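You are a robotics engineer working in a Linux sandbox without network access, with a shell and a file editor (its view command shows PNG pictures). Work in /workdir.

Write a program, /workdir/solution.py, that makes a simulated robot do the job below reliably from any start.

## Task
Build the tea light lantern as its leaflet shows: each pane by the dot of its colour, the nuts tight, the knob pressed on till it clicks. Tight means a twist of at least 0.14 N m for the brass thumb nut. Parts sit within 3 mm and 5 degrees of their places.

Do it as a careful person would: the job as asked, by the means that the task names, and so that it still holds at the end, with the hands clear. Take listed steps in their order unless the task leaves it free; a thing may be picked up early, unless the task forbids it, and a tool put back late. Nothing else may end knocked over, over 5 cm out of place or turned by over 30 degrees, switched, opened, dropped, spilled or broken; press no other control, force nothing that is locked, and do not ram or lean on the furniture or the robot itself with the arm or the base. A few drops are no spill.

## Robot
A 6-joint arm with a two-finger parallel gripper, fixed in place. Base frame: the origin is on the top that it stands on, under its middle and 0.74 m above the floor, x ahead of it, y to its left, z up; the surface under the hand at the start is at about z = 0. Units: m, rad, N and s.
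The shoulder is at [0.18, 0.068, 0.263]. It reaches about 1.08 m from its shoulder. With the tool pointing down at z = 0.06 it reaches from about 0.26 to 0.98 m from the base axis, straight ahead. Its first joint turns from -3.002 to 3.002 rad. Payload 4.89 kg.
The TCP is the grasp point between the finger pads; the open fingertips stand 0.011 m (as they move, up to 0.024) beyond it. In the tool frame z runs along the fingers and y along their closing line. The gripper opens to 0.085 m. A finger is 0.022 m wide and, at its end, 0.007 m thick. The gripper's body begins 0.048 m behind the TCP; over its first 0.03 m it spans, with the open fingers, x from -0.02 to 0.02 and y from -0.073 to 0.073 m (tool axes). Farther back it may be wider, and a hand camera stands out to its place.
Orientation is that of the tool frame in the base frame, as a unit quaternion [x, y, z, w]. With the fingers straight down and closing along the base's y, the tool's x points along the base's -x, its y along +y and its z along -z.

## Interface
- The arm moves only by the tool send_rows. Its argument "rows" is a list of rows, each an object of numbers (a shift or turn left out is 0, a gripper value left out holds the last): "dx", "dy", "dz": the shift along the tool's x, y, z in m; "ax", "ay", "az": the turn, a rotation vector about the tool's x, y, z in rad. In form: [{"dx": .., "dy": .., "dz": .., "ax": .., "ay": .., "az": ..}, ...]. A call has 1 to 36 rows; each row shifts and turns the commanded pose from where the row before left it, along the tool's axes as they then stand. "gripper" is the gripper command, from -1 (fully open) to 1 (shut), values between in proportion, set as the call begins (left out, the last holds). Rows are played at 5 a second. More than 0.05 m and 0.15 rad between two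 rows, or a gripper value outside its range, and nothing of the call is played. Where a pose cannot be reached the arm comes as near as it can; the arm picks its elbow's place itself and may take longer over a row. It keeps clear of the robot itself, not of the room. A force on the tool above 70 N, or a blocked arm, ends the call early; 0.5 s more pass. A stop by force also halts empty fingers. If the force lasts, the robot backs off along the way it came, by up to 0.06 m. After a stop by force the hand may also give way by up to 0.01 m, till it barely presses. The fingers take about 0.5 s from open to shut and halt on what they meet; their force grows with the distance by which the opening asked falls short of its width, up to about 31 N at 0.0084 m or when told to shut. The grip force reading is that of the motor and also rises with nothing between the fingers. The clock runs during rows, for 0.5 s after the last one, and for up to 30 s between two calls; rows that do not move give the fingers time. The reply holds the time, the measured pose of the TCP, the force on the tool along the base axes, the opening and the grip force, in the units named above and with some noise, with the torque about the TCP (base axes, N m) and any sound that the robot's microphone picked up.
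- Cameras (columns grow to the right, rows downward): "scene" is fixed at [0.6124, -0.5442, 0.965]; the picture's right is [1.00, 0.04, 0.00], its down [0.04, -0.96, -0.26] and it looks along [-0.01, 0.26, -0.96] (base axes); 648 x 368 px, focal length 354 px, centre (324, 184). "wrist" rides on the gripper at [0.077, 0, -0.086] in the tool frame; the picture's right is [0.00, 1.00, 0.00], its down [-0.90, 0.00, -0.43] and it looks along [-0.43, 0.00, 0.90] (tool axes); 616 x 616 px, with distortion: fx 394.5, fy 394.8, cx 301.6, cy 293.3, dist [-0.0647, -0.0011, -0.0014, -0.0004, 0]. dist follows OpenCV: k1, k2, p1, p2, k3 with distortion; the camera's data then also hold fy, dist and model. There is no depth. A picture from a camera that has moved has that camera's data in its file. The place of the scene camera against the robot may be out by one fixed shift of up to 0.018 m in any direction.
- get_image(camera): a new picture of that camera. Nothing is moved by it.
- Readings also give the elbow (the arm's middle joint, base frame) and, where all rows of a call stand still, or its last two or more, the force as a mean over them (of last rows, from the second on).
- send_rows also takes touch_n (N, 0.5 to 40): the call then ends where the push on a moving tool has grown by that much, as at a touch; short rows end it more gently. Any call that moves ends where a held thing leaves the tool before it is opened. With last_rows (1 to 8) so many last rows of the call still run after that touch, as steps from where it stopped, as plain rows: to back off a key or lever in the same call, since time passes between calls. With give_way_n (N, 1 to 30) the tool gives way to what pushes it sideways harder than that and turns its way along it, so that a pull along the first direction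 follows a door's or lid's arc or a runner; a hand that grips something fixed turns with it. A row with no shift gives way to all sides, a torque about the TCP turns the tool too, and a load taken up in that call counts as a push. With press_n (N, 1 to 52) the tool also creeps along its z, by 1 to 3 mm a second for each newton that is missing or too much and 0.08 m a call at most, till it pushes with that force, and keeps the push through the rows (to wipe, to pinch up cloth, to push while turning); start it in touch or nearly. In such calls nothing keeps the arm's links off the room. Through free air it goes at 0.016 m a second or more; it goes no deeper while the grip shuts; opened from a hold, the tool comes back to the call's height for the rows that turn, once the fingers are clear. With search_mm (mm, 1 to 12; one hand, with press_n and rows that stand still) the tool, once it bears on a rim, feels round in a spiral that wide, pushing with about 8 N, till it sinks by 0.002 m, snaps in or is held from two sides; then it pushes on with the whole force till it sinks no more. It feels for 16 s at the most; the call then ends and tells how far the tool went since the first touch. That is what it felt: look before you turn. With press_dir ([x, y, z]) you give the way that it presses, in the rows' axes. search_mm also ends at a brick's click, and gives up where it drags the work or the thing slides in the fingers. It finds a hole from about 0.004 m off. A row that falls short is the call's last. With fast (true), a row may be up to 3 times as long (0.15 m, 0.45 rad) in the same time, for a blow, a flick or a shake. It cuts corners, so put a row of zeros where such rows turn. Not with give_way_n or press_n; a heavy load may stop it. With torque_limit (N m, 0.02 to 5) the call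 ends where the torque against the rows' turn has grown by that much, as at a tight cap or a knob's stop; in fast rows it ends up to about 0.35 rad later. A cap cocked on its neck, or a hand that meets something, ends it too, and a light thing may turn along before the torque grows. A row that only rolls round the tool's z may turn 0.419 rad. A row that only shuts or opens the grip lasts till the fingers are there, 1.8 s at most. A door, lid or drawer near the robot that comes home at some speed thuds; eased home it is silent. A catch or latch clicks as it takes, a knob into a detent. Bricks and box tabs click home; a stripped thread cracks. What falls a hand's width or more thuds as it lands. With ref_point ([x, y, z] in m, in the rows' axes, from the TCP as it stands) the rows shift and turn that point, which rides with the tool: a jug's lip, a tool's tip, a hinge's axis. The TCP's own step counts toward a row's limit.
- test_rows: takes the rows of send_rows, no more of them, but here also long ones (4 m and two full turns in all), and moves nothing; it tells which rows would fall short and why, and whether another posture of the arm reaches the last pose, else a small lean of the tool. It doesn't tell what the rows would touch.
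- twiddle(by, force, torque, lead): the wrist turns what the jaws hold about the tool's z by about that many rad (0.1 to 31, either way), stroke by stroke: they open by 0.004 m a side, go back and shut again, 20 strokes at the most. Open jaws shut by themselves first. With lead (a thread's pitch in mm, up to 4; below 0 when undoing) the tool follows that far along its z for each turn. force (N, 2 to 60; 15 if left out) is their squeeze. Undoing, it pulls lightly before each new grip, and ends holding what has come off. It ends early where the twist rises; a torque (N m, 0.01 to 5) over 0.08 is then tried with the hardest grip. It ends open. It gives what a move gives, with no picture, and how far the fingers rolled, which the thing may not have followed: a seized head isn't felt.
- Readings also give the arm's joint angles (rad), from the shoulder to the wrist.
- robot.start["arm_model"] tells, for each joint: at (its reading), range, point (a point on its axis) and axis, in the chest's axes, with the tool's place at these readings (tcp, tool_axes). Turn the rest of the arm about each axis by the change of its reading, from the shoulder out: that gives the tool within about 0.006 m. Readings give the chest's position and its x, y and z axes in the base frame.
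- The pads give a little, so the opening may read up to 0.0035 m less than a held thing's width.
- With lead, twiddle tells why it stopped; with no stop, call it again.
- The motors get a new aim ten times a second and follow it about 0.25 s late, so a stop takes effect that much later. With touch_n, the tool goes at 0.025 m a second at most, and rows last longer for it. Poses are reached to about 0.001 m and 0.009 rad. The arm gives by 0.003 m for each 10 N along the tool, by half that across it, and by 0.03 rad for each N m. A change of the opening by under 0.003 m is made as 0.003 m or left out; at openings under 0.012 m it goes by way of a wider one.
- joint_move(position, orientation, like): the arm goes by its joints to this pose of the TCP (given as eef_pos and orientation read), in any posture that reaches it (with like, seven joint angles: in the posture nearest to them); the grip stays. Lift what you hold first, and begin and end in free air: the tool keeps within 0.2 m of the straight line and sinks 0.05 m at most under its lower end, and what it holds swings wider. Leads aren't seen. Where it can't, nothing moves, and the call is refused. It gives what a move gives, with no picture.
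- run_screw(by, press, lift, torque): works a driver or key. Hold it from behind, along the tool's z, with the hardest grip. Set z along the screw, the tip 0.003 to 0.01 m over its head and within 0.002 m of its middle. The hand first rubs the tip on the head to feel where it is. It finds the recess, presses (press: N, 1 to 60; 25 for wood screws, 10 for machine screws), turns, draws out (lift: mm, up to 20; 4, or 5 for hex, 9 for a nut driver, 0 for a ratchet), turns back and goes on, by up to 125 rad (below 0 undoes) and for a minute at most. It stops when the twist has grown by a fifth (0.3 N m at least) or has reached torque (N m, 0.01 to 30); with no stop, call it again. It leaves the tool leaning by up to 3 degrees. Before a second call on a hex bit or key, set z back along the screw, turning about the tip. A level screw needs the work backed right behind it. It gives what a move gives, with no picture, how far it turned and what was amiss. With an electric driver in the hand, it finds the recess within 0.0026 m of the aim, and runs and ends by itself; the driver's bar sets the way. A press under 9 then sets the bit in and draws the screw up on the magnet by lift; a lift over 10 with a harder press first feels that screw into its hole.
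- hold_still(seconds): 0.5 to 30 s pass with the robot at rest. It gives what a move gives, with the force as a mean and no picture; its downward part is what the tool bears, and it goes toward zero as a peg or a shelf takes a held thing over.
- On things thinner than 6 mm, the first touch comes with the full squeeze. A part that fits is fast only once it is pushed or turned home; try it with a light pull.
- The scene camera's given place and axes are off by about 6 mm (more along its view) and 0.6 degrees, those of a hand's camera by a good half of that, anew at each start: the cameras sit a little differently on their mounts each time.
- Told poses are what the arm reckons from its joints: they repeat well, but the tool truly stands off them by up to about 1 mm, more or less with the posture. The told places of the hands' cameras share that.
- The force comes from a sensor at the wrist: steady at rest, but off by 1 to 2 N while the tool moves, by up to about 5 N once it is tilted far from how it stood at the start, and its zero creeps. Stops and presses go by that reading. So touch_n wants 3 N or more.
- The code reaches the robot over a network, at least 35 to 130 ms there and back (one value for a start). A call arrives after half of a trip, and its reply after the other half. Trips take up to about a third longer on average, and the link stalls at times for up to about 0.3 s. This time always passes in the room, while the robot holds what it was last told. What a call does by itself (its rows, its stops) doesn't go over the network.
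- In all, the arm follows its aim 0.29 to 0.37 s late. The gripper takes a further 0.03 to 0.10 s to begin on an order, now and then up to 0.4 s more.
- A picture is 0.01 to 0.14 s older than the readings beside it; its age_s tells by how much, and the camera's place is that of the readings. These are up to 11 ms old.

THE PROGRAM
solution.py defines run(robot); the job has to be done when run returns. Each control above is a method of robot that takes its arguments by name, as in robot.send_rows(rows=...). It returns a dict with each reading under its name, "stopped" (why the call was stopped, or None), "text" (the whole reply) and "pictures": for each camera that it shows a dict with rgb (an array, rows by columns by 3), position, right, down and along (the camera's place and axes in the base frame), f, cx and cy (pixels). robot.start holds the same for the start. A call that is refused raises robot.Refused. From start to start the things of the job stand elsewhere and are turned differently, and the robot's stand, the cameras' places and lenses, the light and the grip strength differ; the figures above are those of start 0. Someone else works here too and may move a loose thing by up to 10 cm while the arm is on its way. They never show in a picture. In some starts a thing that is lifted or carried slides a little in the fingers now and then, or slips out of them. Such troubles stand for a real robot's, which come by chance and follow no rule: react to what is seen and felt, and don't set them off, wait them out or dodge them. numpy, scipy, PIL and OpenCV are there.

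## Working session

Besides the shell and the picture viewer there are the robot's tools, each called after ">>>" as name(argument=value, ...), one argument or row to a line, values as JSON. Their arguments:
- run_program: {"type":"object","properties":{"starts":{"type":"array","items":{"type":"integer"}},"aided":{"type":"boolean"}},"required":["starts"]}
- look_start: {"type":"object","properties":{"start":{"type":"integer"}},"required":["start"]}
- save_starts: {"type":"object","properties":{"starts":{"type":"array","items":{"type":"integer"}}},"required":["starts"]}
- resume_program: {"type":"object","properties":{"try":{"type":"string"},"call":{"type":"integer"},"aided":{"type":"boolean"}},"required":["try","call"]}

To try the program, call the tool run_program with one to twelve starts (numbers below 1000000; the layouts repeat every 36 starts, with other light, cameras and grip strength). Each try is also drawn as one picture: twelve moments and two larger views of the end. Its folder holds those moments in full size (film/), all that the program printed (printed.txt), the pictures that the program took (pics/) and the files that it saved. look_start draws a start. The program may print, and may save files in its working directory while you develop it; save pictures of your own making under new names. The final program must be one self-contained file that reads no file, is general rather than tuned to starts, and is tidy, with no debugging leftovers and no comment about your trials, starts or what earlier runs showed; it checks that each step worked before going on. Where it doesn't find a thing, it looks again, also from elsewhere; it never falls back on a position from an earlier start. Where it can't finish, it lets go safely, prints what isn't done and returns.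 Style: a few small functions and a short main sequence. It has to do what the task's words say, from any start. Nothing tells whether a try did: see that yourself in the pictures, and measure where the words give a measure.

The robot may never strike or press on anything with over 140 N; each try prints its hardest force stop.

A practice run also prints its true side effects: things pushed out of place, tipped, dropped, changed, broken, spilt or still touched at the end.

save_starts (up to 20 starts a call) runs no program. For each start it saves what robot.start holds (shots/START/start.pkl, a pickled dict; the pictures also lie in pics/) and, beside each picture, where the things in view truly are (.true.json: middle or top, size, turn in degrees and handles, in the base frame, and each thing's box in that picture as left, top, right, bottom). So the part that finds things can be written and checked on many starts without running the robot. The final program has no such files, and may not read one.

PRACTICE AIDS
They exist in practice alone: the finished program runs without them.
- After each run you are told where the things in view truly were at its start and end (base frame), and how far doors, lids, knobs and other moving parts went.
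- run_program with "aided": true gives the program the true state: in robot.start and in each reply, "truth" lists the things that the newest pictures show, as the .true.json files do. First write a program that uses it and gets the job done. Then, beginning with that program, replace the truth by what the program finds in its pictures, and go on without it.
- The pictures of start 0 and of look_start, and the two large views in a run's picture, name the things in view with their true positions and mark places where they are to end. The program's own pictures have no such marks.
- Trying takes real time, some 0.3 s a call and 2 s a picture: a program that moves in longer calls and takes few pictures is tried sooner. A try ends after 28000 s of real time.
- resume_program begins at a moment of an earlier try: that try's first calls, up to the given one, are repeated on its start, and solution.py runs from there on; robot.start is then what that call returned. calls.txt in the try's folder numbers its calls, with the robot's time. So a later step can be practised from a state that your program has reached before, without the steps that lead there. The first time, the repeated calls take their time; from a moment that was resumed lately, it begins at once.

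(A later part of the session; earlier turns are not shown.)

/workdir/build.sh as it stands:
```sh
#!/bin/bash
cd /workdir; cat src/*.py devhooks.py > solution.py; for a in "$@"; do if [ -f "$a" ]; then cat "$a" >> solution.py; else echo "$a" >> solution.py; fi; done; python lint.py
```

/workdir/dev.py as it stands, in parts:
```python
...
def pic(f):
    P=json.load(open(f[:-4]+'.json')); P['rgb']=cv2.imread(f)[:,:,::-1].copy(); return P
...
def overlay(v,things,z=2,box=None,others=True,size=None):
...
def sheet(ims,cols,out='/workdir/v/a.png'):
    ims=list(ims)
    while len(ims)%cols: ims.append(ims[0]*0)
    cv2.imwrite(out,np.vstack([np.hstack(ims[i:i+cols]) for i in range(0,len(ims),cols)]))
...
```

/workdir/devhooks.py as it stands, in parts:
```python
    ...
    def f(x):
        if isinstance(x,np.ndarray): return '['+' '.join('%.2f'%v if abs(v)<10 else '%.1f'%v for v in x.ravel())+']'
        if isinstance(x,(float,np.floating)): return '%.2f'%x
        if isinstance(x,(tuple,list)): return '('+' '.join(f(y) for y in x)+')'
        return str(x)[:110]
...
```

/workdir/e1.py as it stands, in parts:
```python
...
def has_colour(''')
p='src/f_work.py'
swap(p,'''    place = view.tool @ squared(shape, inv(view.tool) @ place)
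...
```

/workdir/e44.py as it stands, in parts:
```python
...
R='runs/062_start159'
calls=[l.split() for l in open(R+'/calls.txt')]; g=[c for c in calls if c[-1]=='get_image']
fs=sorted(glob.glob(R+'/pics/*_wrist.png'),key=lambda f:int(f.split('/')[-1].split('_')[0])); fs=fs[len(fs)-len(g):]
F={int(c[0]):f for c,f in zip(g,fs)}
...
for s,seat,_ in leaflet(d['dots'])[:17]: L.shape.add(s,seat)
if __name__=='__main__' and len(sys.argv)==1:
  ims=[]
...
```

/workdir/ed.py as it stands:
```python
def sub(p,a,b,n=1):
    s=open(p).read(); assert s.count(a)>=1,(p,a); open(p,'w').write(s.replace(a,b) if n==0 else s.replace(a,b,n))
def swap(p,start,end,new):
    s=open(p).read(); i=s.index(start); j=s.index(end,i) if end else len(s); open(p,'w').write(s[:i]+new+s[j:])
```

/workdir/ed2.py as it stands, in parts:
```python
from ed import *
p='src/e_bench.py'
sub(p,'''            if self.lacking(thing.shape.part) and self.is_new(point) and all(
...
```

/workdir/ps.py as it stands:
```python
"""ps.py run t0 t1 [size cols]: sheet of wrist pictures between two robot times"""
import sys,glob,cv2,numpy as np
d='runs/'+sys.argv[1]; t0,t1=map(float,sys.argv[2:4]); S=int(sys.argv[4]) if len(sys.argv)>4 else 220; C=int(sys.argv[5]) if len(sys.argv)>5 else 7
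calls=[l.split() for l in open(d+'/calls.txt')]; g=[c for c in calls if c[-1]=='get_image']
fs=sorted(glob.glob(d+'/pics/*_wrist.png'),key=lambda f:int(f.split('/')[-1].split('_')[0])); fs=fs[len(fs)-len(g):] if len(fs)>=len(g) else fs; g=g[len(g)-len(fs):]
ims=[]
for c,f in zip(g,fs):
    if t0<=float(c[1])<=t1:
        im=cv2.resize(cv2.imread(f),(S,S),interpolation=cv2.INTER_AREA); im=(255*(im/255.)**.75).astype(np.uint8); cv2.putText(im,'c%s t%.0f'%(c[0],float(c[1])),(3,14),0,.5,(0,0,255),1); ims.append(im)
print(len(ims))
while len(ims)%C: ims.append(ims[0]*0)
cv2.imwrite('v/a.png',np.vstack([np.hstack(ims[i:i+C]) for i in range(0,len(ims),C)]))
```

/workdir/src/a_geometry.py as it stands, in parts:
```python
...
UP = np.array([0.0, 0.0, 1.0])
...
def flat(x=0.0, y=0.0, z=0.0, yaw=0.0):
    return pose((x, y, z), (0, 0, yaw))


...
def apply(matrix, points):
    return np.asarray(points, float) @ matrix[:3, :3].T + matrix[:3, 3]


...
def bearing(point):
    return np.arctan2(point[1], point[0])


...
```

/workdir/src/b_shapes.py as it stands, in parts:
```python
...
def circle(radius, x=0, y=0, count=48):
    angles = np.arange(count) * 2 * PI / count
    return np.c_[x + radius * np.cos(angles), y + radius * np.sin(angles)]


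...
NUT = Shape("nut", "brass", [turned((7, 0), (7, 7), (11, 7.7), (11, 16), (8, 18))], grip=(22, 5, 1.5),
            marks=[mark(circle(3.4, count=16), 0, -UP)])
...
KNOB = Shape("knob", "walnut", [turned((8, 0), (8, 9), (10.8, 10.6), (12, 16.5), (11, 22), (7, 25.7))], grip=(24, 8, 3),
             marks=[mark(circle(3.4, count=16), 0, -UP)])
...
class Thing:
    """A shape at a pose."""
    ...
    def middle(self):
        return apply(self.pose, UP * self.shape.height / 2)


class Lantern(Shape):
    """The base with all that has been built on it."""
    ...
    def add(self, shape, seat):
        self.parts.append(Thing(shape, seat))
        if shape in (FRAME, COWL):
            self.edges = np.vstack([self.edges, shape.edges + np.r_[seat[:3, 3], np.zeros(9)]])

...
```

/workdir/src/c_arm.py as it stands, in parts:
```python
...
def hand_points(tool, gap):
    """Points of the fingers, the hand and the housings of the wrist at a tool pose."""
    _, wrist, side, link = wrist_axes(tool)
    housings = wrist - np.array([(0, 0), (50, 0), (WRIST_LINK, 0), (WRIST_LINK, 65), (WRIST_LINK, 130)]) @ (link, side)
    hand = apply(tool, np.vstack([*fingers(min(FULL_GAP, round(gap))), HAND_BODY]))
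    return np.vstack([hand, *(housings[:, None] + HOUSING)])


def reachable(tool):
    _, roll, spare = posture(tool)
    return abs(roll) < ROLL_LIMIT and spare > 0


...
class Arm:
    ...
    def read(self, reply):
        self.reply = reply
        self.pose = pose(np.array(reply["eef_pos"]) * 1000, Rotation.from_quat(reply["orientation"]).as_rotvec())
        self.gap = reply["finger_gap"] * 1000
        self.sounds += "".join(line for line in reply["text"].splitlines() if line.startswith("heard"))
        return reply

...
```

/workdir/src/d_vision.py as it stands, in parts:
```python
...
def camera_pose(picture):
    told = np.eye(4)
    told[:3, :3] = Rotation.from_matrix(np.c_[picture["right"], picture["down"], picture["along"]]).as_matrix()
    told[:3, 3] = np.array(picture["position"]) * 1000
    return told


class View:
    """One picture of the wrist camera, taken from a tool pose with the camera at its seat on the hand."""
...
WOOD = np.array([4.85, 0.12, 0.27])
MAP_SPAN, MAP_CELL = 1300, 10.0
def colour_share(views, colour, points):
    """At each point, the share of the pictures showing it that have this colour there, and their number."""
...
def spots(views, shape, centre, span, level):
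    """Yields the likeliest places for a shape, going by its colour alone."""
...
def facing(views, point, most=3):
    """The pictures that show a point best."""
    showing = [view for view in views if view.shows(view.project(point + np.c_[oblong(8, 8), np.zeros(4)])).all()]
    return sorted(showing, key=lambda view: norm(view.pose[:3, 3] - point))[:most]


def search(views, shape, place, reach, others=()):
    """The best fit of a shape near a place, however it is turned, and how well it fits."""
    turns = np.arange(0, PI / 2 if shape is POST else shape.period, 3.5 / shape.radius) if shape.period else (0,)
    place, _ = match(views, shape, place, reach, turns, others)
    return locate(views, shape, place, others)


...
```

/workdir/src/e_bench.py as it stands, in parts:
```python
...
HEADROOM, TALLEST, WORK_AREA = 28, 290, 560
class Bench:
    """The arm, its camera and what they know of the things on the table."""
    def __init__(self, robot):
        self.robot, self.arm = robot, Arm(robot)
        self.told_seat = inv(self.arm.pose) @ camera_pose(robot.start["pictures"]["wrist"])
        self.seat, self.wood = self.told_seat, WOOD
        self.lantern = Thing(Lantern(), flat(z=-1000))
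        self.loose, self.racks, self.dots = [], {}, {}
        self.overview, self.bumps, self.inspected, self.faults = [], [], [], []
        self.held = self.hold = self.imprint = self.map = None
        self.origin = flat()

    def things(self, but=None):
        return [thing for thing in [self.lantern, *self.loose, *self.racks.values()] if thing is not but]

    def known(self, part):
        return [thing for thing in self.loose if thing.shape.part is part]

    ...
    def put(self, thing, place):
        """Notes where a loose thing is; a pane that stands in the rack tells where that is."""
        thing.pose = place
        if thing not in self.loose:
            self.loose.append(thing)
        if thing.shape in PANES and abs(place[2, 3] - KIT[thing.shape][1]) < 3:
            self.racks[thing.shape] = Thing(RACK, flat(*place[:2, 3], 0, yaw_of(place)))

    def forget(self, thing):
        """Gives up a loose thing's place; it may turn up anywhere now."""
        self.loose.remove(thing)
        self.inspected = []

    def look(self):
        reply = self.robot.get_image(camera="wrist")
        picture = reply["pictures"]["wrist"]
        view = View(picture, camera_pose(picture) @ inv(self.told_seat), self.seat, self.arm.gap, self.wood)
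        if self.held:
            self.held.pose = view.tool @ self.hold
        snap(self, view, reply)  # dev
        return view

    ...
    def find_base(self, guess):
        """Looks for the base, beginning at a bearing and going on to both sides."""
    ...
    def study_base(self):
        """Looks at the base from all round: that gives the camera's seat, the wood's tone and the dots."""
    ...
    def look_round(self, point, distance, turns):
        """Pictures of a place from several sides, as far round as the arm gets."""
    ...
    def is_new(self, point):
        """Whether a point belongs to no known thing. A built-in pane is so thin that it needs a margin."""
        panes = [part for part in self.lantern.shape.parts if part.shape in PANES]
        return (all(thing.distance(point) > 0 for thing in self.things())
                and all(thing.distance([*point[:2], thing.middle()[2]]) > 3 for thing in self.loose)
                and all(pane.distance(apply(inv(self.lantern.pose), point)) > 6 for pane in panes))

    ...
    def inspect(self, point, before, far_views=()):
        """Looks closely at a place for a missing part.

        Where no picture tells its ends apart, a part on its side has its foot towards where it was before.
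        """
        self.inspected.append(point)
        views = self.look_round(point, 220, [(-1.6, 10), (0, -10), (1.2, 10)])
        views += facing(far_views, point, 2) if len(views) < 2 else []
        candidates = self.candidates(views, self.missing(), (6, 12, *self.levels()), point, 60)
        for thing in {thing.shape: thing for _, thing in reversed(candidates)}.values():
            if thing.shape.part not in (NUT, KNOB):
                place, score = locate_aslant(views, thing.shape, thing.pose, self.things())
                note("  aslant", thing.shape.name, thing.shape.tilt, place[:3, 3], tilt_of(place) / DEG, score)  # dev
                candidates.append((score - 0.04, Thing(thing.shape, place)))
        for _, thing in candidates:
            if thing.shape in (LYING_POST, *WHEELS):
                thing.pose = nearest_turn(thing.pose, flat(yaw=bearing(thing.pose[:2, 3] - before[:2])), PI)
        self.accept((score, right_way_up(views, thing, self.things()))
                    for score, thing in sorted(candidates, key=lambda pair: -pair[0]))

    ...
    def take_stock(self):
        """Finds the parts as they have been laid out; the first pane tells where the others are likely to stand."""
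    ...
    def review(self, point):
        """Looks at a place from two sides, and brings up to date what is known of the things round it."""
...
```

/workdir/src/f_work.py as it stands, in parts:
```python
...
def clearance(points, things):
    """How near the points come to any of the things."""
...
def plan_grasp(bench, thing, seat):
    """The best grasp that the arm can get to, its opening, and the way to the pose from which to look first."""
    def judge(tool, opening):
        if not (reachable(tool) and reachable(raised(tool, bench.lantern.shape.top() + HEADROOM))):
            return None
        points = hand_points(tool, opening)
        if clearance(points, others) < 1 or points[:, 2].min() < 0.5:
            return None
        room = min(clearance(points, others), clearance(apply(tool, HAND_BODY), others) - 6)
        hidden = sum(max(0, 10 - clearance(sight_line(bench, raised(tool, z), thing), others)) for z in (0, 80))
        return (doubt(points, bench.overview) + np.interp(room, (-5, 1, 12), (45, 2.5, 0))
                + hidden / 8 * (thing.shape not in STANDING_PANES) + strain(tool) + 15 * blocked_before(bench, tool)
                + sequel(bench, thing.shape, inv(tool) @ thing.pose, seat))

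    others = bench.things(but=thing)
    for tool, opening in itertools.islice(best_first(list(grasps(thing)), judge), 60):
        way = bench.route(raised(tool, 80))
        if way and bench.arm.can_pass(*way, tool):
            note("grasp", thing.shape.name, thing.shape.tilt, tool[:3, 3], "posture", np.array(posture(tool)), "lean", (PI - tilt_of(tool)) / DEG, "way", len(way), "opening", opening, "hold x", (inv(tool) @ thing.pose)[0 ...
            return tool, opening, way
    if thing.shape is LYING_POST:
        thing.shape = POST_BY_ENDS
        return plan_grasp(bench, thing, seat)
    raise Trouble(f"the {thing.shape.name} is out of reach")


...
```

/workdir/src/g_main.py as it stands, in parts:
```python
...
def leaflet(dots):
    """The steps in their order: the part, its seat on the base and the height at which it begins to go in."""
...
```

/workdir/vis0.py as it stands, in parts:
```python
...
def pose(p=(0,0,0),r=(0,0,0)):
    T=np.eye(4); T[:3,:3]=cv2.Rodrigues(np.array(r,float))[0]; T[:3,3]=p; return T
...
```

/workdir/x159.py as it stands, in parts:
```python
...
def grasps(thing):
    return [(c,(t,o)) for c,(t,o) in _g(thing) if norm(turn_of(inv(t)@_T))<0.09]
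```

View /workdir/v/a.png

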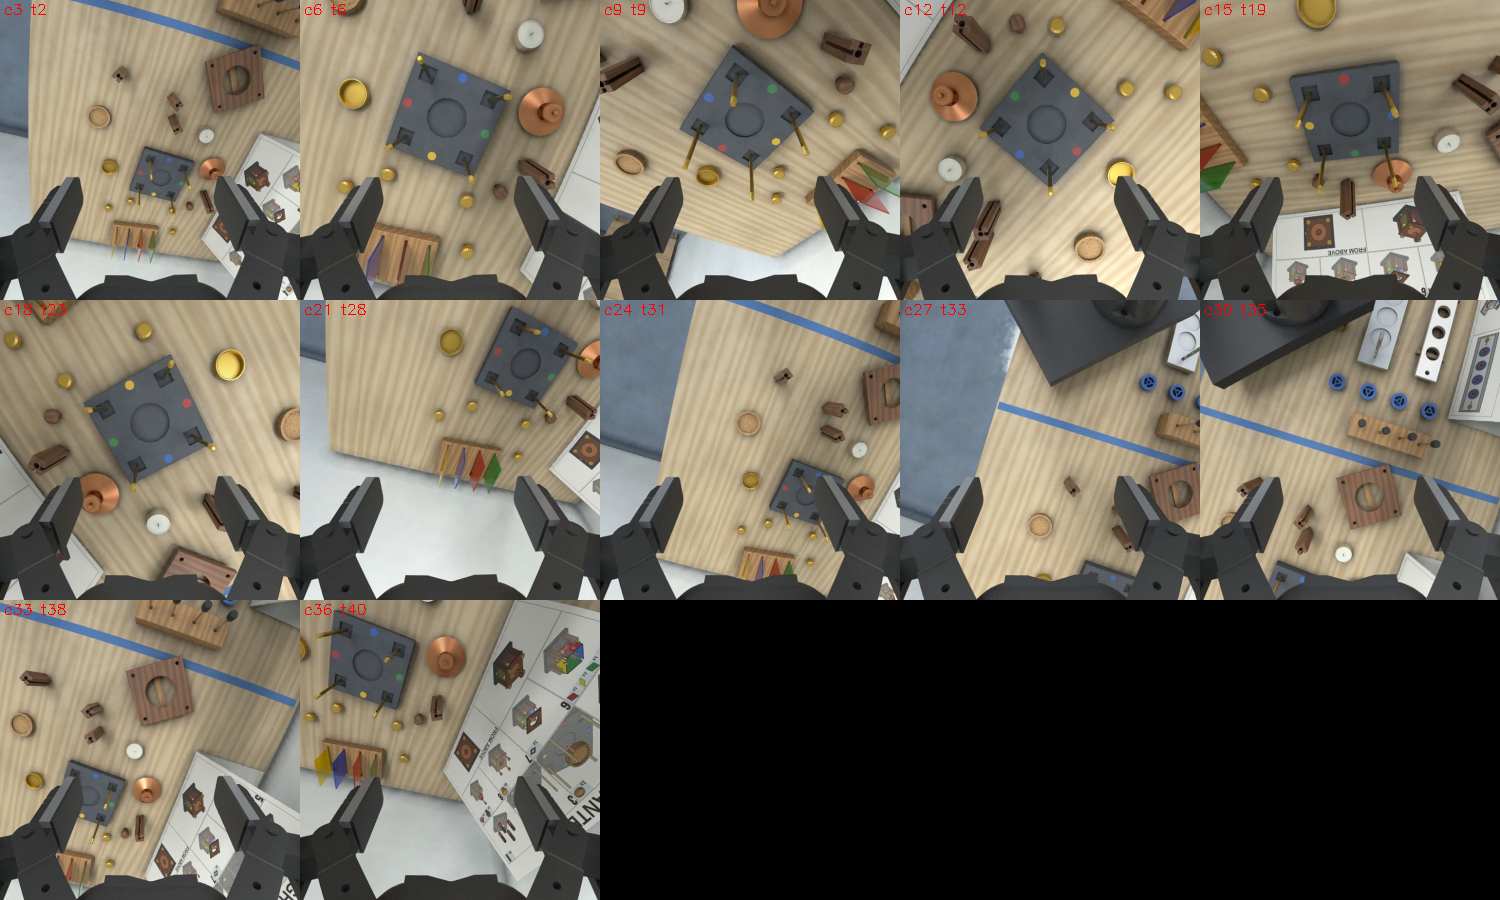

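```bash
cd /workdir && python ps.py 066_start172 41 262 160 10; cut -c1-150 runs/067_start172/log.txt | tail -32 | grep -v "no view\|candid"
```

```text
31
 123   aslant post 0 [351.9 -270.3 -0.74] 0.36 0.71
 123 accept post 0 [351.6 -270.6 0.00] 102.44 0.70
 162   aslant post 0 [768.7 -251.9 -0.78] 0.44 0.69
 162 accept post 0 [768.5 -252.3 0.00] -110.57 0.68
 162 accept knob 0 [784.2 -309.1 0.00] 0.00 0.54
 162 hemmed in nut [673.2 -455.0]
 162 grasp nut 0 [675.6 -455.6 28.9] posture [-0.80 -0.53 133.4] lean 6.00 way 3 opening 40 hold x -0.52
 195   see nut [2.61 -2.36 0.00] [0.00 0.00 0.00] 0.50 1.00
 206   see nut [-0.08 -0.14 0.00] [0.00 0.00 0.00] 0.47 1.00
 208   closed 22 17.00 22.10 16.70
 208   hold moved [-0.11 0.49 -0.01] [-0.09 0.02 0.00] 0.37
 210 touch down nut 0 [541.4 -533.4 0.00] lean 6.08
 217   lower 30.00 True foot [-205.1 -91.7 29.8] [0.10 -0.30 0.10]
 218   miss [0.20 -0.13 0.04] 0
 220   lower 6.00 True foot [-204.8 -91.1 5.51] [0.00 -0.50 -0.50]
 222     stop [542.9 -534.5 29.1] gap 22.10 stopped in row 10: the force on the tool changed by as much as was asked; the commanded pose now lies on t
 222   lower -12.00 False foot [-204.9 -91.7 -0.49] [-0.30 -0.20 0.40]
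 226 hemmed in nut [774.5 -363.7]
 226 grasp nut 0 [774.5 -363.7 29.0] posture [-0.64 0.67 121.5] lean 0.00 way 3 opening 40 hold x 0.00
 230   see nut [1.44 -1.00 0.00] [0.00 0.00 0.00] 0.48 1.00
 239   see nut [0.08 -0.19 0.00] [0.00 0.00 0.00] 0.45 1.00
 240   closed 22 17.00 22.10 19.00
 240   hold moved [-0.05 0.55 0.00] [0.05 -0.19 -0.00] 0.41
 242 touch down nut 0 [448.2 -498.0 0.00] lean 0.02
 250   lower 30.00 True foot [-253.5 -5.56 29.3] [0.10 0.00 0.00]
 251   miss [-0.12 0.32 1.57] 0
 253   lower 6.00 True foot [-253.7 -5.43 5.29] [-0.10 -0.10 -0.20]
 256     stop [448.7 -498.7 28.6] gap 22.10 stopped in row 10: the force on the tool changed by as much as was asked; the commanded pose now lies on t
 256   lower -12.00 False foot [-253.5 -5.34 -0.61] [0.10 0.10 0.20]
 260 CHECKPOINT 0 real 283.55 cpu 171.67 MB 314
```

View /workdir/v/a.png

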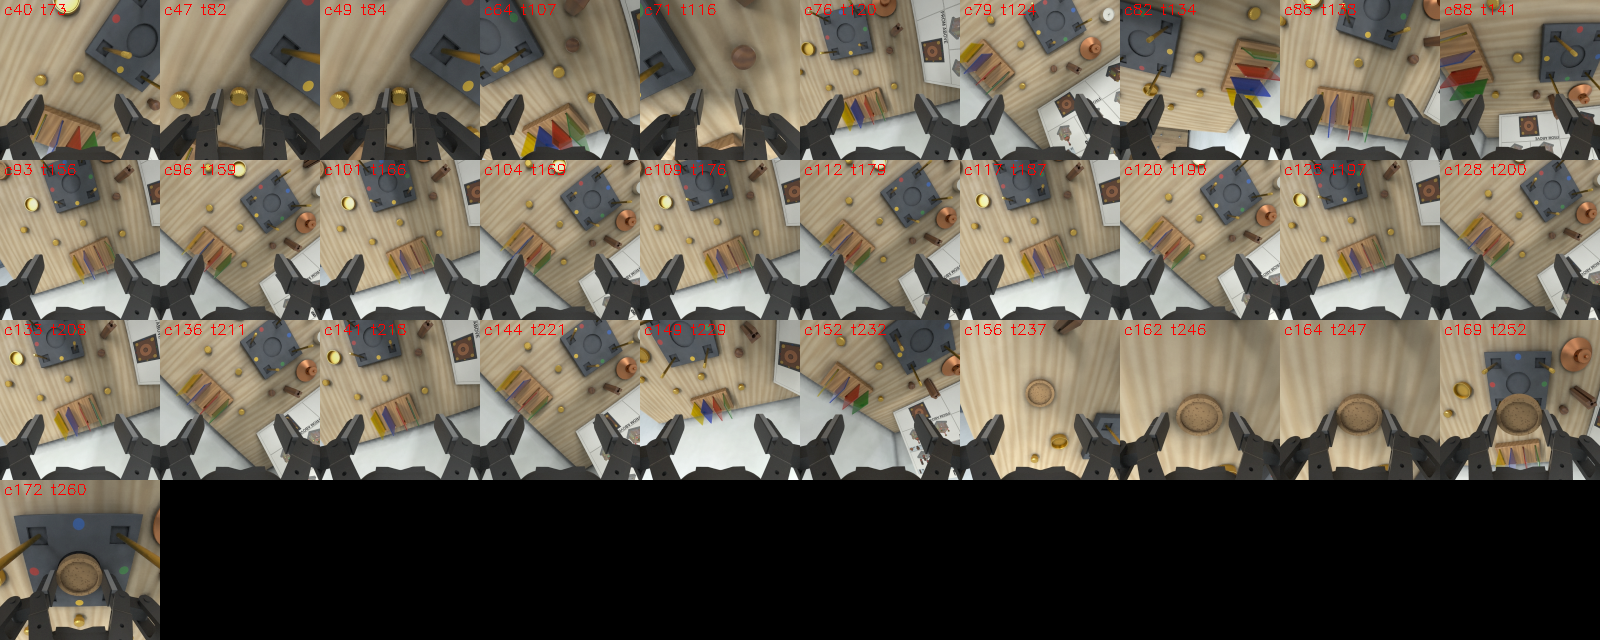

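```bash
cd /workdir && cat > replay.py <<'E'
exec(open('dev.py').read())
import types
def pics_of(R):
    calls=[l.split() for l in open(R+'/calls.txt')]; g=[c for c in calls if c[-1]=='get_image']
    al=sorted(glob.glob(R+'/pics/*_wrist.png'),key=lambda f:int(f.split('/')[-1].split('_')[0])); fs=al[len(al)-len(g):]
    return {int(c[0]):f for c,f in zip(g,fs)}
def replay(R,told,verbose=True):
    global note
    F=pics_of(R); it=iter(F.values())
    b=Bench.__new__(Bench); b.told_seat=b.seat=told; b.wood=WOOD; b.lantern=Thing(Lantern(),flat(z=-1000)); b.loose,b.racks,b.dots=[],{},{}
    b.overview,b.bumps,b.inspected,b.faults=[],[],[],[]; b.held=b.hold=b.imprint=b.map=None; b.origin=flat()
    def look(*a,**k):
        P=pic(next(it)); return View(P,camera_pose(P)@inv(told),b.seat,85,b.wood)
    b.look=b.look_at=look; b.travel=lambda *a:True
    note=(lambda *a:print(*a)) if verbose else (lambda *a:None)
    b.lantern.pose=b.find_base(bearing(camera_pose(pic(next(iter(F.values()))))[:2,3])); b.study_base()
    def seek(views): b.views=views
    b.seek=seek; b.take_stock(); return b
if __name__=='__main__' and len(sys.argv)==1:
    d=pickle.load(open('runs/067_start172/cp_00.pkl','rb'))
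    b=replay('runs/066_start172',d['told_seat'])
    t=b.known(KNOB)[0]; vs=facing(b.views,t.middle())
    sheet([overlay(v,[t],size=400) for v in vs]+[overlay(v,[t],box=t,size=400) for v in vs],4)
E
python replay.py | cut -c1-220; grep "^ *[0-9]* seat" runs/067_start172/log.txt
```

```text
base [ 643.45 -332.37] 0.655556060966612
seat [-1.78 -1.32 -0.03] [ 5.02  1.92 17.2 ] [ 639.11 -331.12    0.16] 40.10971902869568 [np.float64(0.7152891457901578), np.float64(0.6948055184339734), np.float64(0.681959874583915), np.float64(0.6923228333942185), np.
candidates frame t0 [496. -56.  12.] 0.57;
accept frame 0 [496.46 -55.99  12.  ] 76.62376538314501 0.5700133956488935
candidates cowl t0 [ 700. -195.    0.] 0.59;
accept cowl 0 [ 699.65 -194.56    0.  ] 0.0 0.5923975161847749
candidates post t0 [ 460. -202.    0.] 0.45; post t0 [ 769. -254.    0.] 0.45; post t0 [ 352. -272.    0.] 0.44; post t0 [ 508. -227.    0.] 0.44;
accept post 0 [ 459.94 -201.73    0.  ] -166.69559619132795 0.4480582161328626
accept post 0 [ 768.98 -253.9     0.  ] -118.629454748236 0.44688623837612573
accept post 0 [ 352.26 -272.43    0.  ] 100.6992386773744 0.44435172035429316
accept post 0 [ 507.88 -226.63    0.  ] -4.702772973184296 0.4400282130748445
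candidates red pane t0 [ 818. -517.    6.] 0.50; red pane t0 [ 670. -220.    6.] 0.29;
accept red pane 0 [ 817.58 -517.47    6.07] 138.05505348148634 0.5030131227481026
candidates yellow pane t0 [ 769. -575.    6.] 0.54;
accept yellow pane 0 [ 769.   -574.86    6.05] 138.70921819942103 0.5445803149994803
candidates green pane t0 [ 858. -486.    6.] 0.51;
accept green pane 0 [ 857.56 -486.07    6.  ] 138.24657247000638 0.5101795495778553
candidates blue pane t0 [ 793. -550.    6.] 0.57;
accept blue pane 0 [ 792.76 -550.19    6.  ] 139.16186641503944 0.5732608851376689
candidates holder t0 [ 538. -440.    0.] 0.69;
accept holder 0 [ 538.39 -439.65    0.  ] 0.0 0.6899767945897107
candidates coaster t0 [ 405. -376.    0.] 0.60; coaster t0 [1072.   15.    0.] 0.36;
accept coaster 0 [ 405.28 -376.45    0.  ] 0.0 0.5976616877163268
candidates tea light t0 [ 586. -172.    0.] 0.54;
accept tea light 0 [ 586.47 -172.34    0.  ] 0.0 0.5417204995767106
candidates nut t0 [ 659. -530.    0.] 0.59; nut t0 [ 863. -408.    0.] 0.57; nut t0 [ 674. -455.    0.] 0.52; nut t0 [ 775. -364.    0.] 0.49;
accept nut 0 [ 658.64 -529.6     0.  ] 0.0 0.5906139358207543
accept nut 0 [ 862.86 -407.61    0.  ] 0.0 0.5674858266891252
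accept nut 0 [ 673.76 -455.3     0.  ] 0.0 0.5179047463580825
accept nut 0 [ 774.84 -363.81    0.  ] 0.0 0.48536938321880724
candidates knob t0 [ 782. -311.    0.] 0.41;
  23 seat [-1.49 -1.31 0.07] [5.15 0.79 18.4] [639.1 -331.1 0.14] 40.03 (0.70 0.67 0.71 0.67 0.66)Traceback (most recent call last):
  File "/workdir/replay.py", line 22, in <module>
    t=b.known(KNOB)[0]; vs=facing(b.views,t.middle())
      ~~~~~~~~~~~~~^^^
IndexError: list index out of range
```

View /workdir/v/a.png

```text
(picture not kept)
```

```bash
cd /workdir && cat > e46.py <<'E'
import sys; sys.argv.append('x')
exec(open('replay.py').read())
d=pickle.load(open('runs/067_start172/cp_00.pkl','rb'))
R='runs/066_start172'
b=replay(R,d['told_seat'],False); del b.seek
note=lambda *a:print(*a)
b.put(Thing(KNOB,flat(782,-311)),flat(782,-311))
for t in b.known(NUT):
    if norm(t.pose[:2,3]-(674,-455))<9: t.pose=flat(541,-533)
    if norm(t.pose[:2,3]-(775,-364))<9: b.forget(t)
F=pics_of(R); it=iter([F[c] for c in (76,79,82,85,88,93,96,101,104)])
def look(*a,**k):
    P=pic(next(it)); v=View(P,camera_pose(P)@inv(b.told_seat),b.seat,85,b.wood); seen.append(v); return v
seen=[]
b.look=b.look_at=look
b.review(np.array([775,-364,20.]))
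print([(t.shape.tilt,t.pose[:3,3]) for t in b.known(KNOB)])
t=b.known(KNOB)[0]; vs=facing(seen,t.middle())
sheet([overlay(v,[t],size=400) for v in vs]+[overlay(v,[t],box=t,size=400) for v in vs],3)
E
python e46.py | cut -c1-260
```

```text
  see post [-1.56  0.12  0.  ] [0.   0.   8.27] 0.5666391272875468 0.98Traceback (most recent call last):
  File "/workdir/e46.py", line 16, in <module>
    b.review(np.array([775,-364,20.]))
    ~~~~~~~~^^^^^^^^^^^^^^^^^^^^^^^^^^
  File "sol", line 1165, in review
  File "sol", line 1151, in recognise
  File "sol", line 1851, in show
AttributeError: 'View' object has no attribute 'number'
```

View /workdir/v/a.png

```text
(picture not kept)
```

```bash
cd /workdir && sed -i 's/^seen=\[\]/seen=[]; show=lambda *a:None/' e46.py && cat >> e46.py <<'E'
fin=Thing(Lantern(),b.lantern.pose)
for s,seat,_ in leaflet(b.dots): fin.shape.add(s,seat)
print('hemmed',not any(reachable(tool) and clearance(hand_points(tool, opening), [fin]) > 8 for cost, (tool, opening) in grasps(t) if cost < 0.1))
E
python e46.py | cut -c1-260; sed -n 88,100p runs/066_start172/calls.txt; tail -22 runs/066_start172/calls.txt
```

```text
  see post [-1.56  0.12  0.  ] [0.   0.   8.27] 0.5666391272875468 0.98
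  see green pane [ 5.85  5.72 -0.02] [2.52 0.03 0.65] 0.6565559211104945 0.73333335
  see nut [ 1.65 -1.02  0.  ] [0. 0. 0.] 0.6541821149671256 1.0
  see knob [3.46 1.87 0.  ] [0. 0. 0.] 0.5744488489472935 1.0
candidates nut t0 [ 722. -429.    0.] 0.61; nut t0 [ 725. -424.   20.] 0.51; nut t180 [ 722. -430.    0.] 0.50; nut t180 [ 722. -426.   20.] 0.47; nut t70 [ 721. -428.    0.] 0.42; nut t70 [ 790. -591.   20.] 0.36; nut t90 [ 789. -603.   20.] 0.32; nut t70 [ 7
candidates nut t0 [ 723. -429.    0.] 0.68; nut t180 [ 723. -429.    6.] 0.51; nut t0 [ 721. -431.    6.] 0.45; nut t180 [ 723. -430.    0.] 0.42; nut t70 [ 723. -429.    0.] 0.38; nut t70 [ 721. -431.    6.] 0.36; nut t180 [ 721. -429.   12.] 0.34; nut t0 [ 7
accept nut 0 [ 722.6  -429.41    0.  ] 0.0 0.6761547639780986
[(0, array([ 785.46, -309.13,    0.  ]))]
hemmed False
88 141.1 s get_image
89 150.6 s send_rows
90 151.6 s send_rows
91 151.6 s test_rows
92 155.6 s send_rows
93 155.6 s get_image
94 155.7 s test_rows
95 158.6 s send_rows
96 158.7 s get_image
97 161.5 s send_rows
98 162.4 s send_rows
99 162.5 s test_rows
100 165.4 s send_rows
768 1628.7 s send_rows
769 1628.7 s get_image
770 1628.8 s test_rows
771 1631.8 s send_rows
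772 1631.8 s get_image
773 1633.3 s send_rows
774 1634.2 s send_rows
775 1634.2 s test_rows
776 1637.2 s send_rows
777 1637.2 s get_image
778 1637.3 s test_rows
779 1640.3 s send_rows
780 1640.3 s get_image
781 1641.8 s send_rows
782 1642.7 s send_rows
783 1642.7 s test_rows
784 1645.7 s send_rows
785 1645.8 s get_image
786 1645.9 s test_rows
787 1648.8 s send_rows
788 1648.9 s get_image
789 1650.2 s send_rows
```

```bash
cd /workdir && cat > e47.py <<'E'
import sys; sys.argv.append('x')
exec(open('replay.py').read())
d=pickle.load(open('runs/067_start172/cp_00.pkl','rb'))
b=replay('runs/066_start172',d['told_seat'],False)
ims=[]
for spot in itertools.islice(spots(b.views,KNOB,b.lantern.pose[:3,3],WORK_AREA,0),40):
    if norm((spot-b.lantern.pose[:3,3])[:2])<WORK_AREA+20 and b.is_new(spot+UP*13):
        n=facing(b.views,spot+UP*13)
        if not n: continue
        p,s=search(n,KNOB,flat(*spot),10,b.things())
        print(spot,len(n),p[:3,3],round(s,3),colour_share(n,'walnut',apply(p,KNOB.inside))[0].mean(),round(norm((spot-b.lantern.pose[:3,3])[:2])))
        t=Thing(KNOB,p)
        if s>.33: ims+=[overlay(n[0],[t],size=300),overlay(n[0],[t],box=t,size=300)]
sheet(ims,4)
E
python e47.py
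```

```text
[ 784.92 -310.51    0.  ] 3 [ 782.39 -311.15    0.  ] 0.408 0.79738563 147
[789.82 -93.89   0.  ] 2 [782.39 -92.32   0.  ] 0.163 0.84313726 281
[ 933.67 -252.55    0.  ] 2 [ 924.7  -257.11    0.  ] 0.092 0.92156863 305
[ 902.51 -250.19    0.  ] 3 [ 913.43 -252.25    0.  ] 0.263 1.0 276
[793.23  15.89   0.  ] 1 [792.48  11.93   0.  ] 0.196 0.5294118 380
[ 762.73 -103.02    0.  ] 2 [761.32 -99.75   0.  ] 0.2 0.7352941 259
[1189.33 -298.68    0.  ] 1 [1181.97 -292.3     0.  ] 0.138 0.19607843 551
[1043.47   -9.02    0.  ] 1 [1040.97    4.26    0.  ] 0.086 0.19607843 517
[770.54 -83.01   0.  ] 2 [756.15 -94.56   0.  ] 0.197 0.64705884 281
[ 897.52 -545.55    0.  ] 1 [ 895.67 -545.67    0.  ] -0.003 0.47058824 336
[ 801.72 -109.99    0.  ] 2 [790.75 -96.01   0.  ] 0.121 0.89215684 274
[ 916.74 -264.16    0.  ] 2 [ 912.94 -251.89    0.  ] 0.27 1.0 286
[ 791.11 -265.78    0.  ] 3 [ 796.25 -262.85    0.  ] 0.07 0.47058827 165
[1208.16 -327.56    0.  ] 1 [1205.18 -317.62    0.  ] 0.058 0.13725491 569
[898.62 -65.     0.  ] 1 [897.44 -79.7    0.  ] 0.147 0.43137255 372
[ 919.62 -240.62    0.  ] 3 [ 913.1  -252.14    0.  ] 0.264 1.0 295
```

View /workdir/v/a.png

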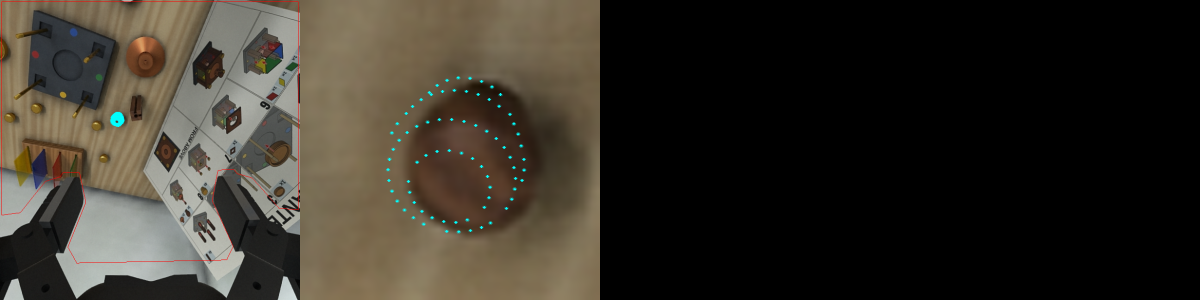

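```bash
cd /workdir && sed -n 35,41p runs/066_start172/calls.txt; cat > e48.py <<'E'
import sys; sys.argv.append('x')
exec(open('replay.py').read())
d=pickle.load(open('runs/067_start172/cp_00.pkl','rb'))
b=replay('runs/066_start172',d['told_seat'],False); del b.seek
note=lambda *a:print(*a)
b.look_at=lambda *a,**k:None
b.seek(b.views)
t=b.known(KNOB)[0]; vs=facing(b.views,t.middle())
m=cv2.resize(cv2.cvtColor(b.map*255,cv2.COLOR_GRAY2BGR),(400,400)); cv2.circle(m,tuple(((t.pose[:2,3]+MAP_SPAN)/2/MAP_SPAN*400).astype(int).tolist()),3,(0,0,255),-1)
sheet([overlay(v,[t],size=400) for v in vs]+[overlay(v,[t],box=t,size=400) for v in vs]+[m],3)
E
python e48.py | cut -c1-300
```

```text
35 40.3 s send_rows
36 40.3 s get_image
37 69.6 s test_rows
38 69.7 s test_rows
39 72.6 s send_rows
40 72.7 s get_image
41 74.1 s send_rows
candidates knob t73 [1163. -291.   20.] 0.48; knob t80 [1164. -292.   20.] 0.43; knob t0 [ 782. -311.    0.] 0.41; knob t180 [ 784. -310.    0.] 0.38; knob t73 [ 787. -306.    0.] 0.32; knob t80 [ 786. -314.    0.] 0.31; knob t87 [ 786. -314.    0.] 0.31;
candidates knob t73 [1163. -291.   20.] 0.47; knob t80 [1164. -292.   20.] 0.45; knob t87 [1164. -292.   20.] 0.33;
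accept knob 73 [1162.89 -290.9    20.  ] -85.10277879136078 0.47290314748614554
```

View /workdir/v/a.png

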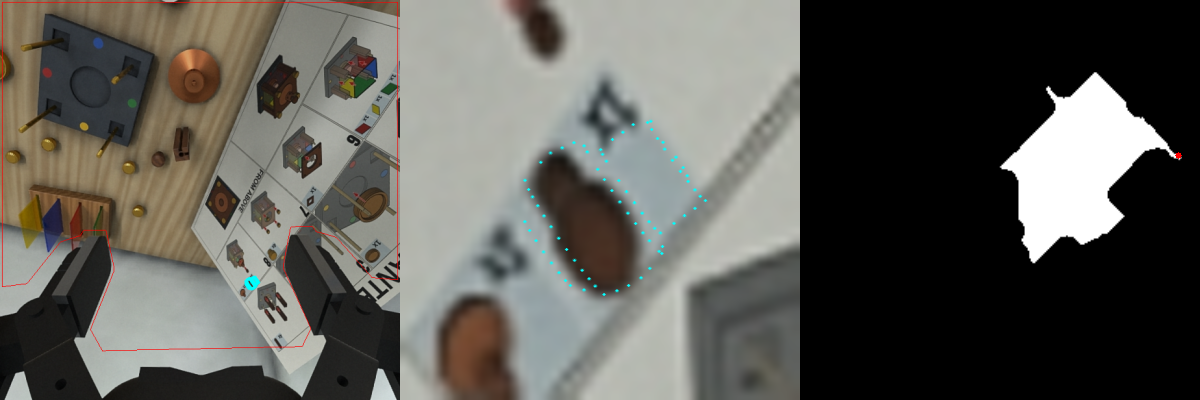

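```bash
cd /workdir && cat > ed3.py <<'E'
from ed import *
p='src/e_bench.py'
sub(p,'''        """Looks closely at a place for a missing part.

''','''        """Looks closely at a place for a missing part. One picture alone cannot tell it from its drawing.

''')
sub(p,'''        self.inspected.append(point)
        views = self.look_round(point, 220, [(-1.6, 10), (0, -10), (1.2, 10)])
        views += facing(far_views, point, 2) if len(views) < 2 else []
''','''        views = self.look_round(point, 220, [(-1.6, 10), (0, -10), (1.2, 10)])
        views += facing(far_views, point, 2) if len(views) < 2 else []
        if len(views) < 2:
            return
        self.inspected.append(point)
''')
sub('src/f_work.py','''        return plan_grasp(bench, thing, seat)
    raise Trouble''','''        return plan_grasp(bench, thing, seat)
    bench.forget(thing)
    raise Trouble''')
E
python ed3.py; grep -n "plan_grasp\|forget(" src/*.py; python e48.py 2>&1 | cut -c1-200; python ps.py 066_start173 60 260 160 10; cp v/a.png v/b.png; python ps.py 066_start165 200 900 130 12
```

```text
src/e_bench.py:43:    def forget(self, thing):
src/e_bench.py:63:            self.forget(lost)
src/e_bench.py:300:        self.forget(thing)
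src/f_work.py:114:def plan_grasp(bench, thing, seat):
src/f_work.py:136:        return plan_grasp(bench, thing, seat)
src/f_work.py:137:    bench.forget(thing)
src/f_work.py:171:    tool, opening, way = plan_grasp(bench, thing, seat)
src/f_work.py:183:        bench.forget(thing)
src/f_work.py:233:        bench.forget(thing)
src/f_work.py:400:    bench.forget(thing)
src/g_main.py:83:    bench.forget(thing)
candidates knob t73 [1163. -291.   20.] 0.48; knob t80 [1164. -292.   20.] 0.43; knob t0 [ 782. -311.    0.] 0.41; knob t180 [ 784. -310.    0.] 0.38; knob t73 [ 787. -306.    0.] 0.32; knob t80 [ 786
candidates knob t0 [ 785. -309.    0.] 0.43; knob t73 [ 783. -307.    6.] 0.39; knob t73 [ 786. -303.    0.] 0.36; knob t180 [ 783. -309.    6.] 0.36; knob t180 [ 786. -308.    0.] 0.35; knob t80 [ 78
accept knob 0 [ 784.58 -308.7     0.  ] 0.0 0.43143783240735073
14
78
```

View /workdir/v/b.png

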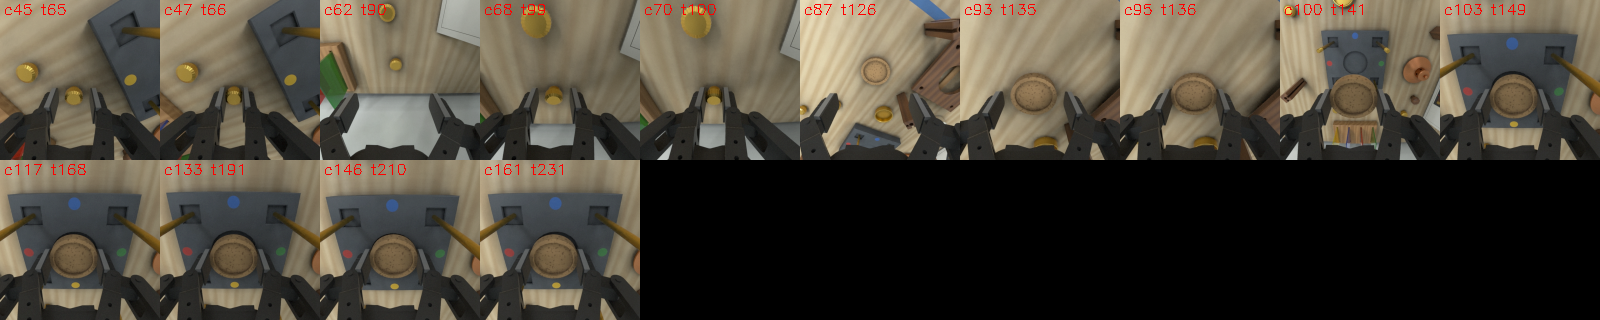

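View /workdir/v/a.png

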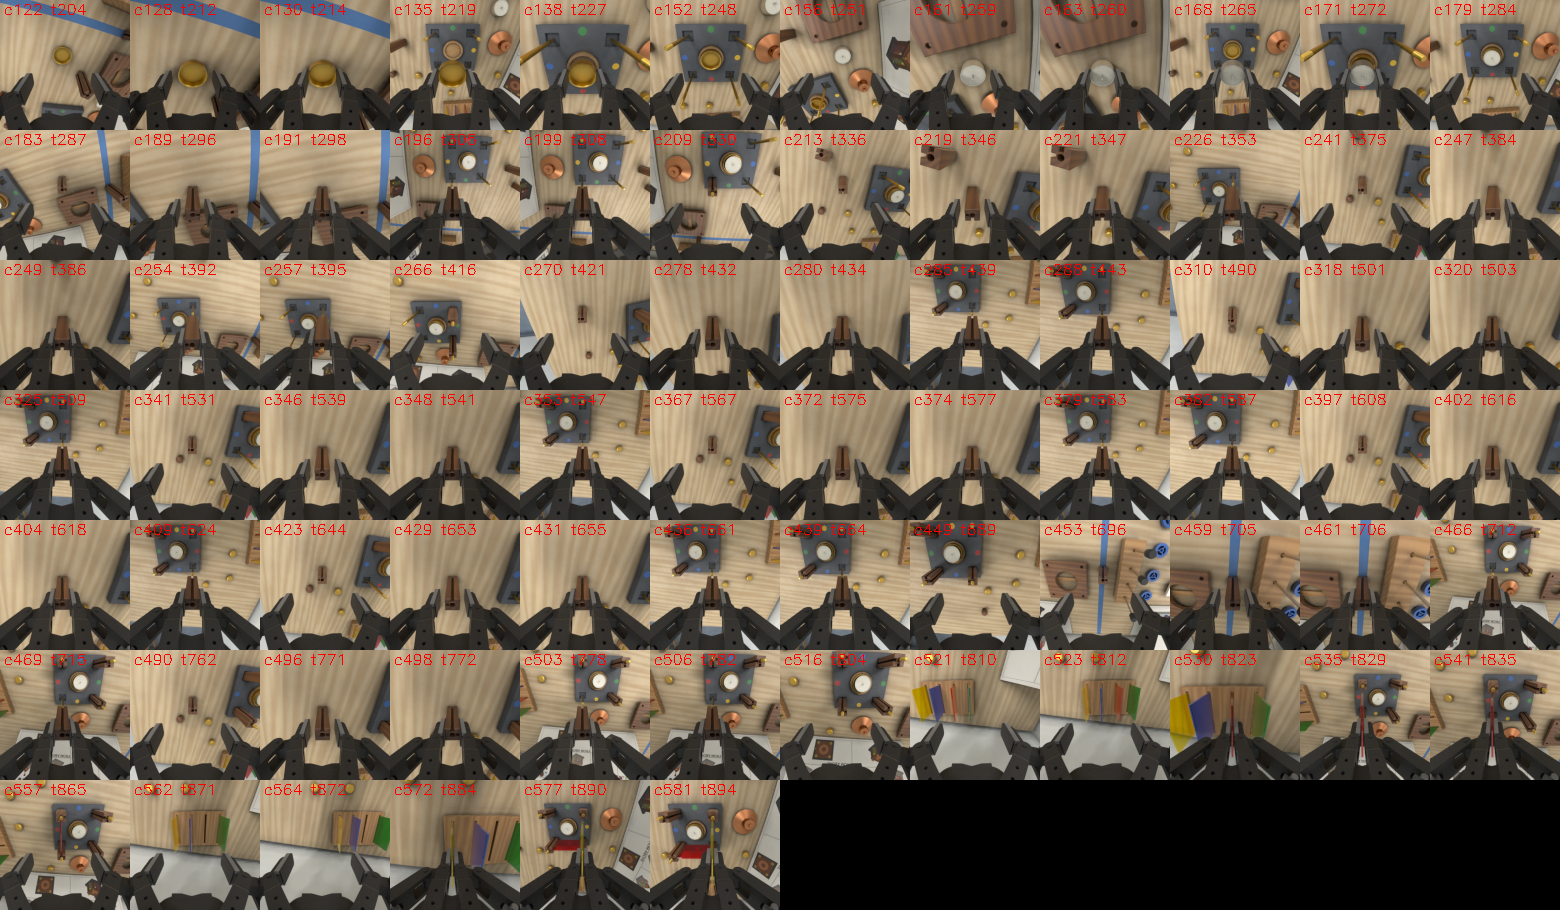

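```bash
cd /workdir && cat > e49.py <<'E'
import sys; sys.argv.append('x')
exec(open('replay.py').read())
F=pics_of('runs/066_start165'); rows=[]
pairs=[(280,288),(320,325),(348,353),(374,382),(404,409),(431,439),(461,469)]
def crop(c):
    im=cv2.imread(F[c])[250:450,235:375]; im=(255*(im/255.)**.6).astype(np.uint8); im=cv2.resize(im,None,fx=1.6,fy=1.6,interpolation=cv2.INTER_CUBIC)
    for y in range(0,320,40): cv2.line(im,(0,y),(60,y),(0,255,0),1)
    cv2.putText(im,str(c),(150,16),0,.6,(0,0,255),2); return im
cv2.imwrite('v/a.png',np.vstack([np.hstack([crop(p[k]) for p in pairs]) for k in (0,1)]))
E
python e49.py
```

```text
(no output)
```

View /workdir/v/a.png

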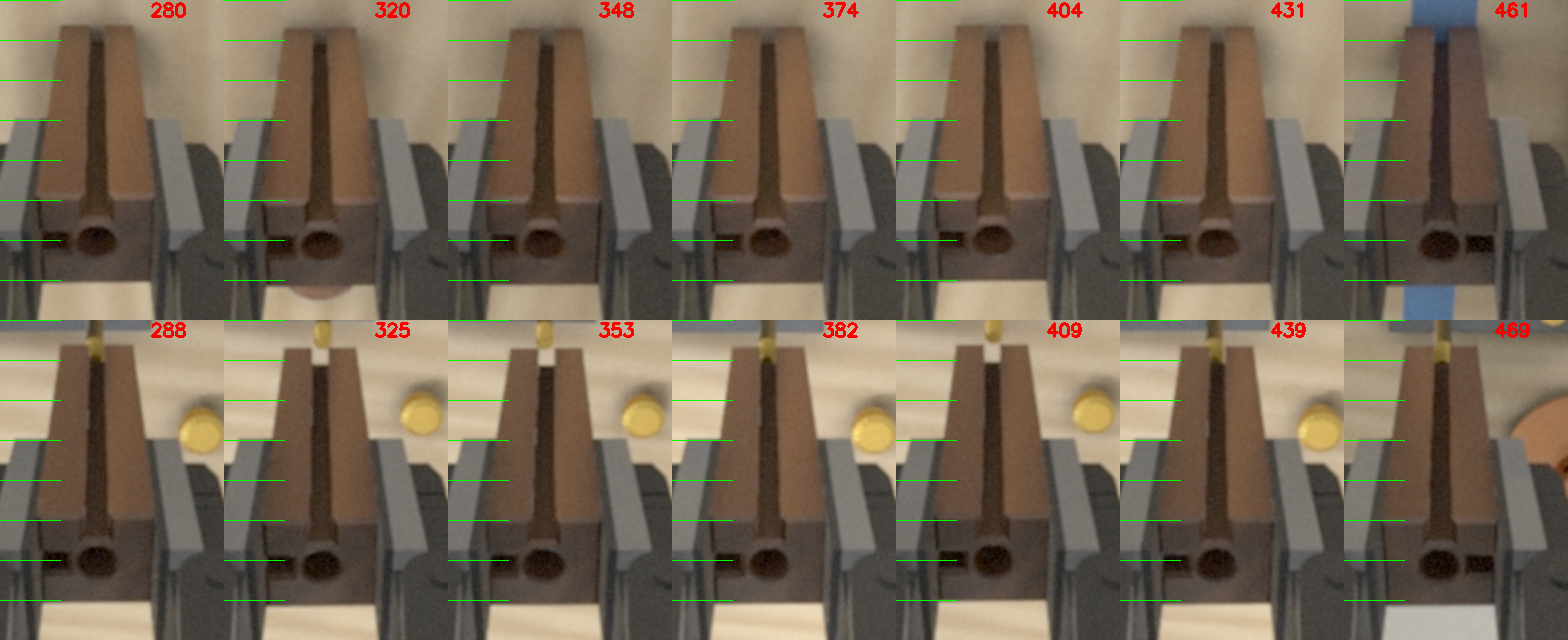

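```bash
cd /workdir && ./build.sh "DEV_STOP=7"
```

```text
unused []
```

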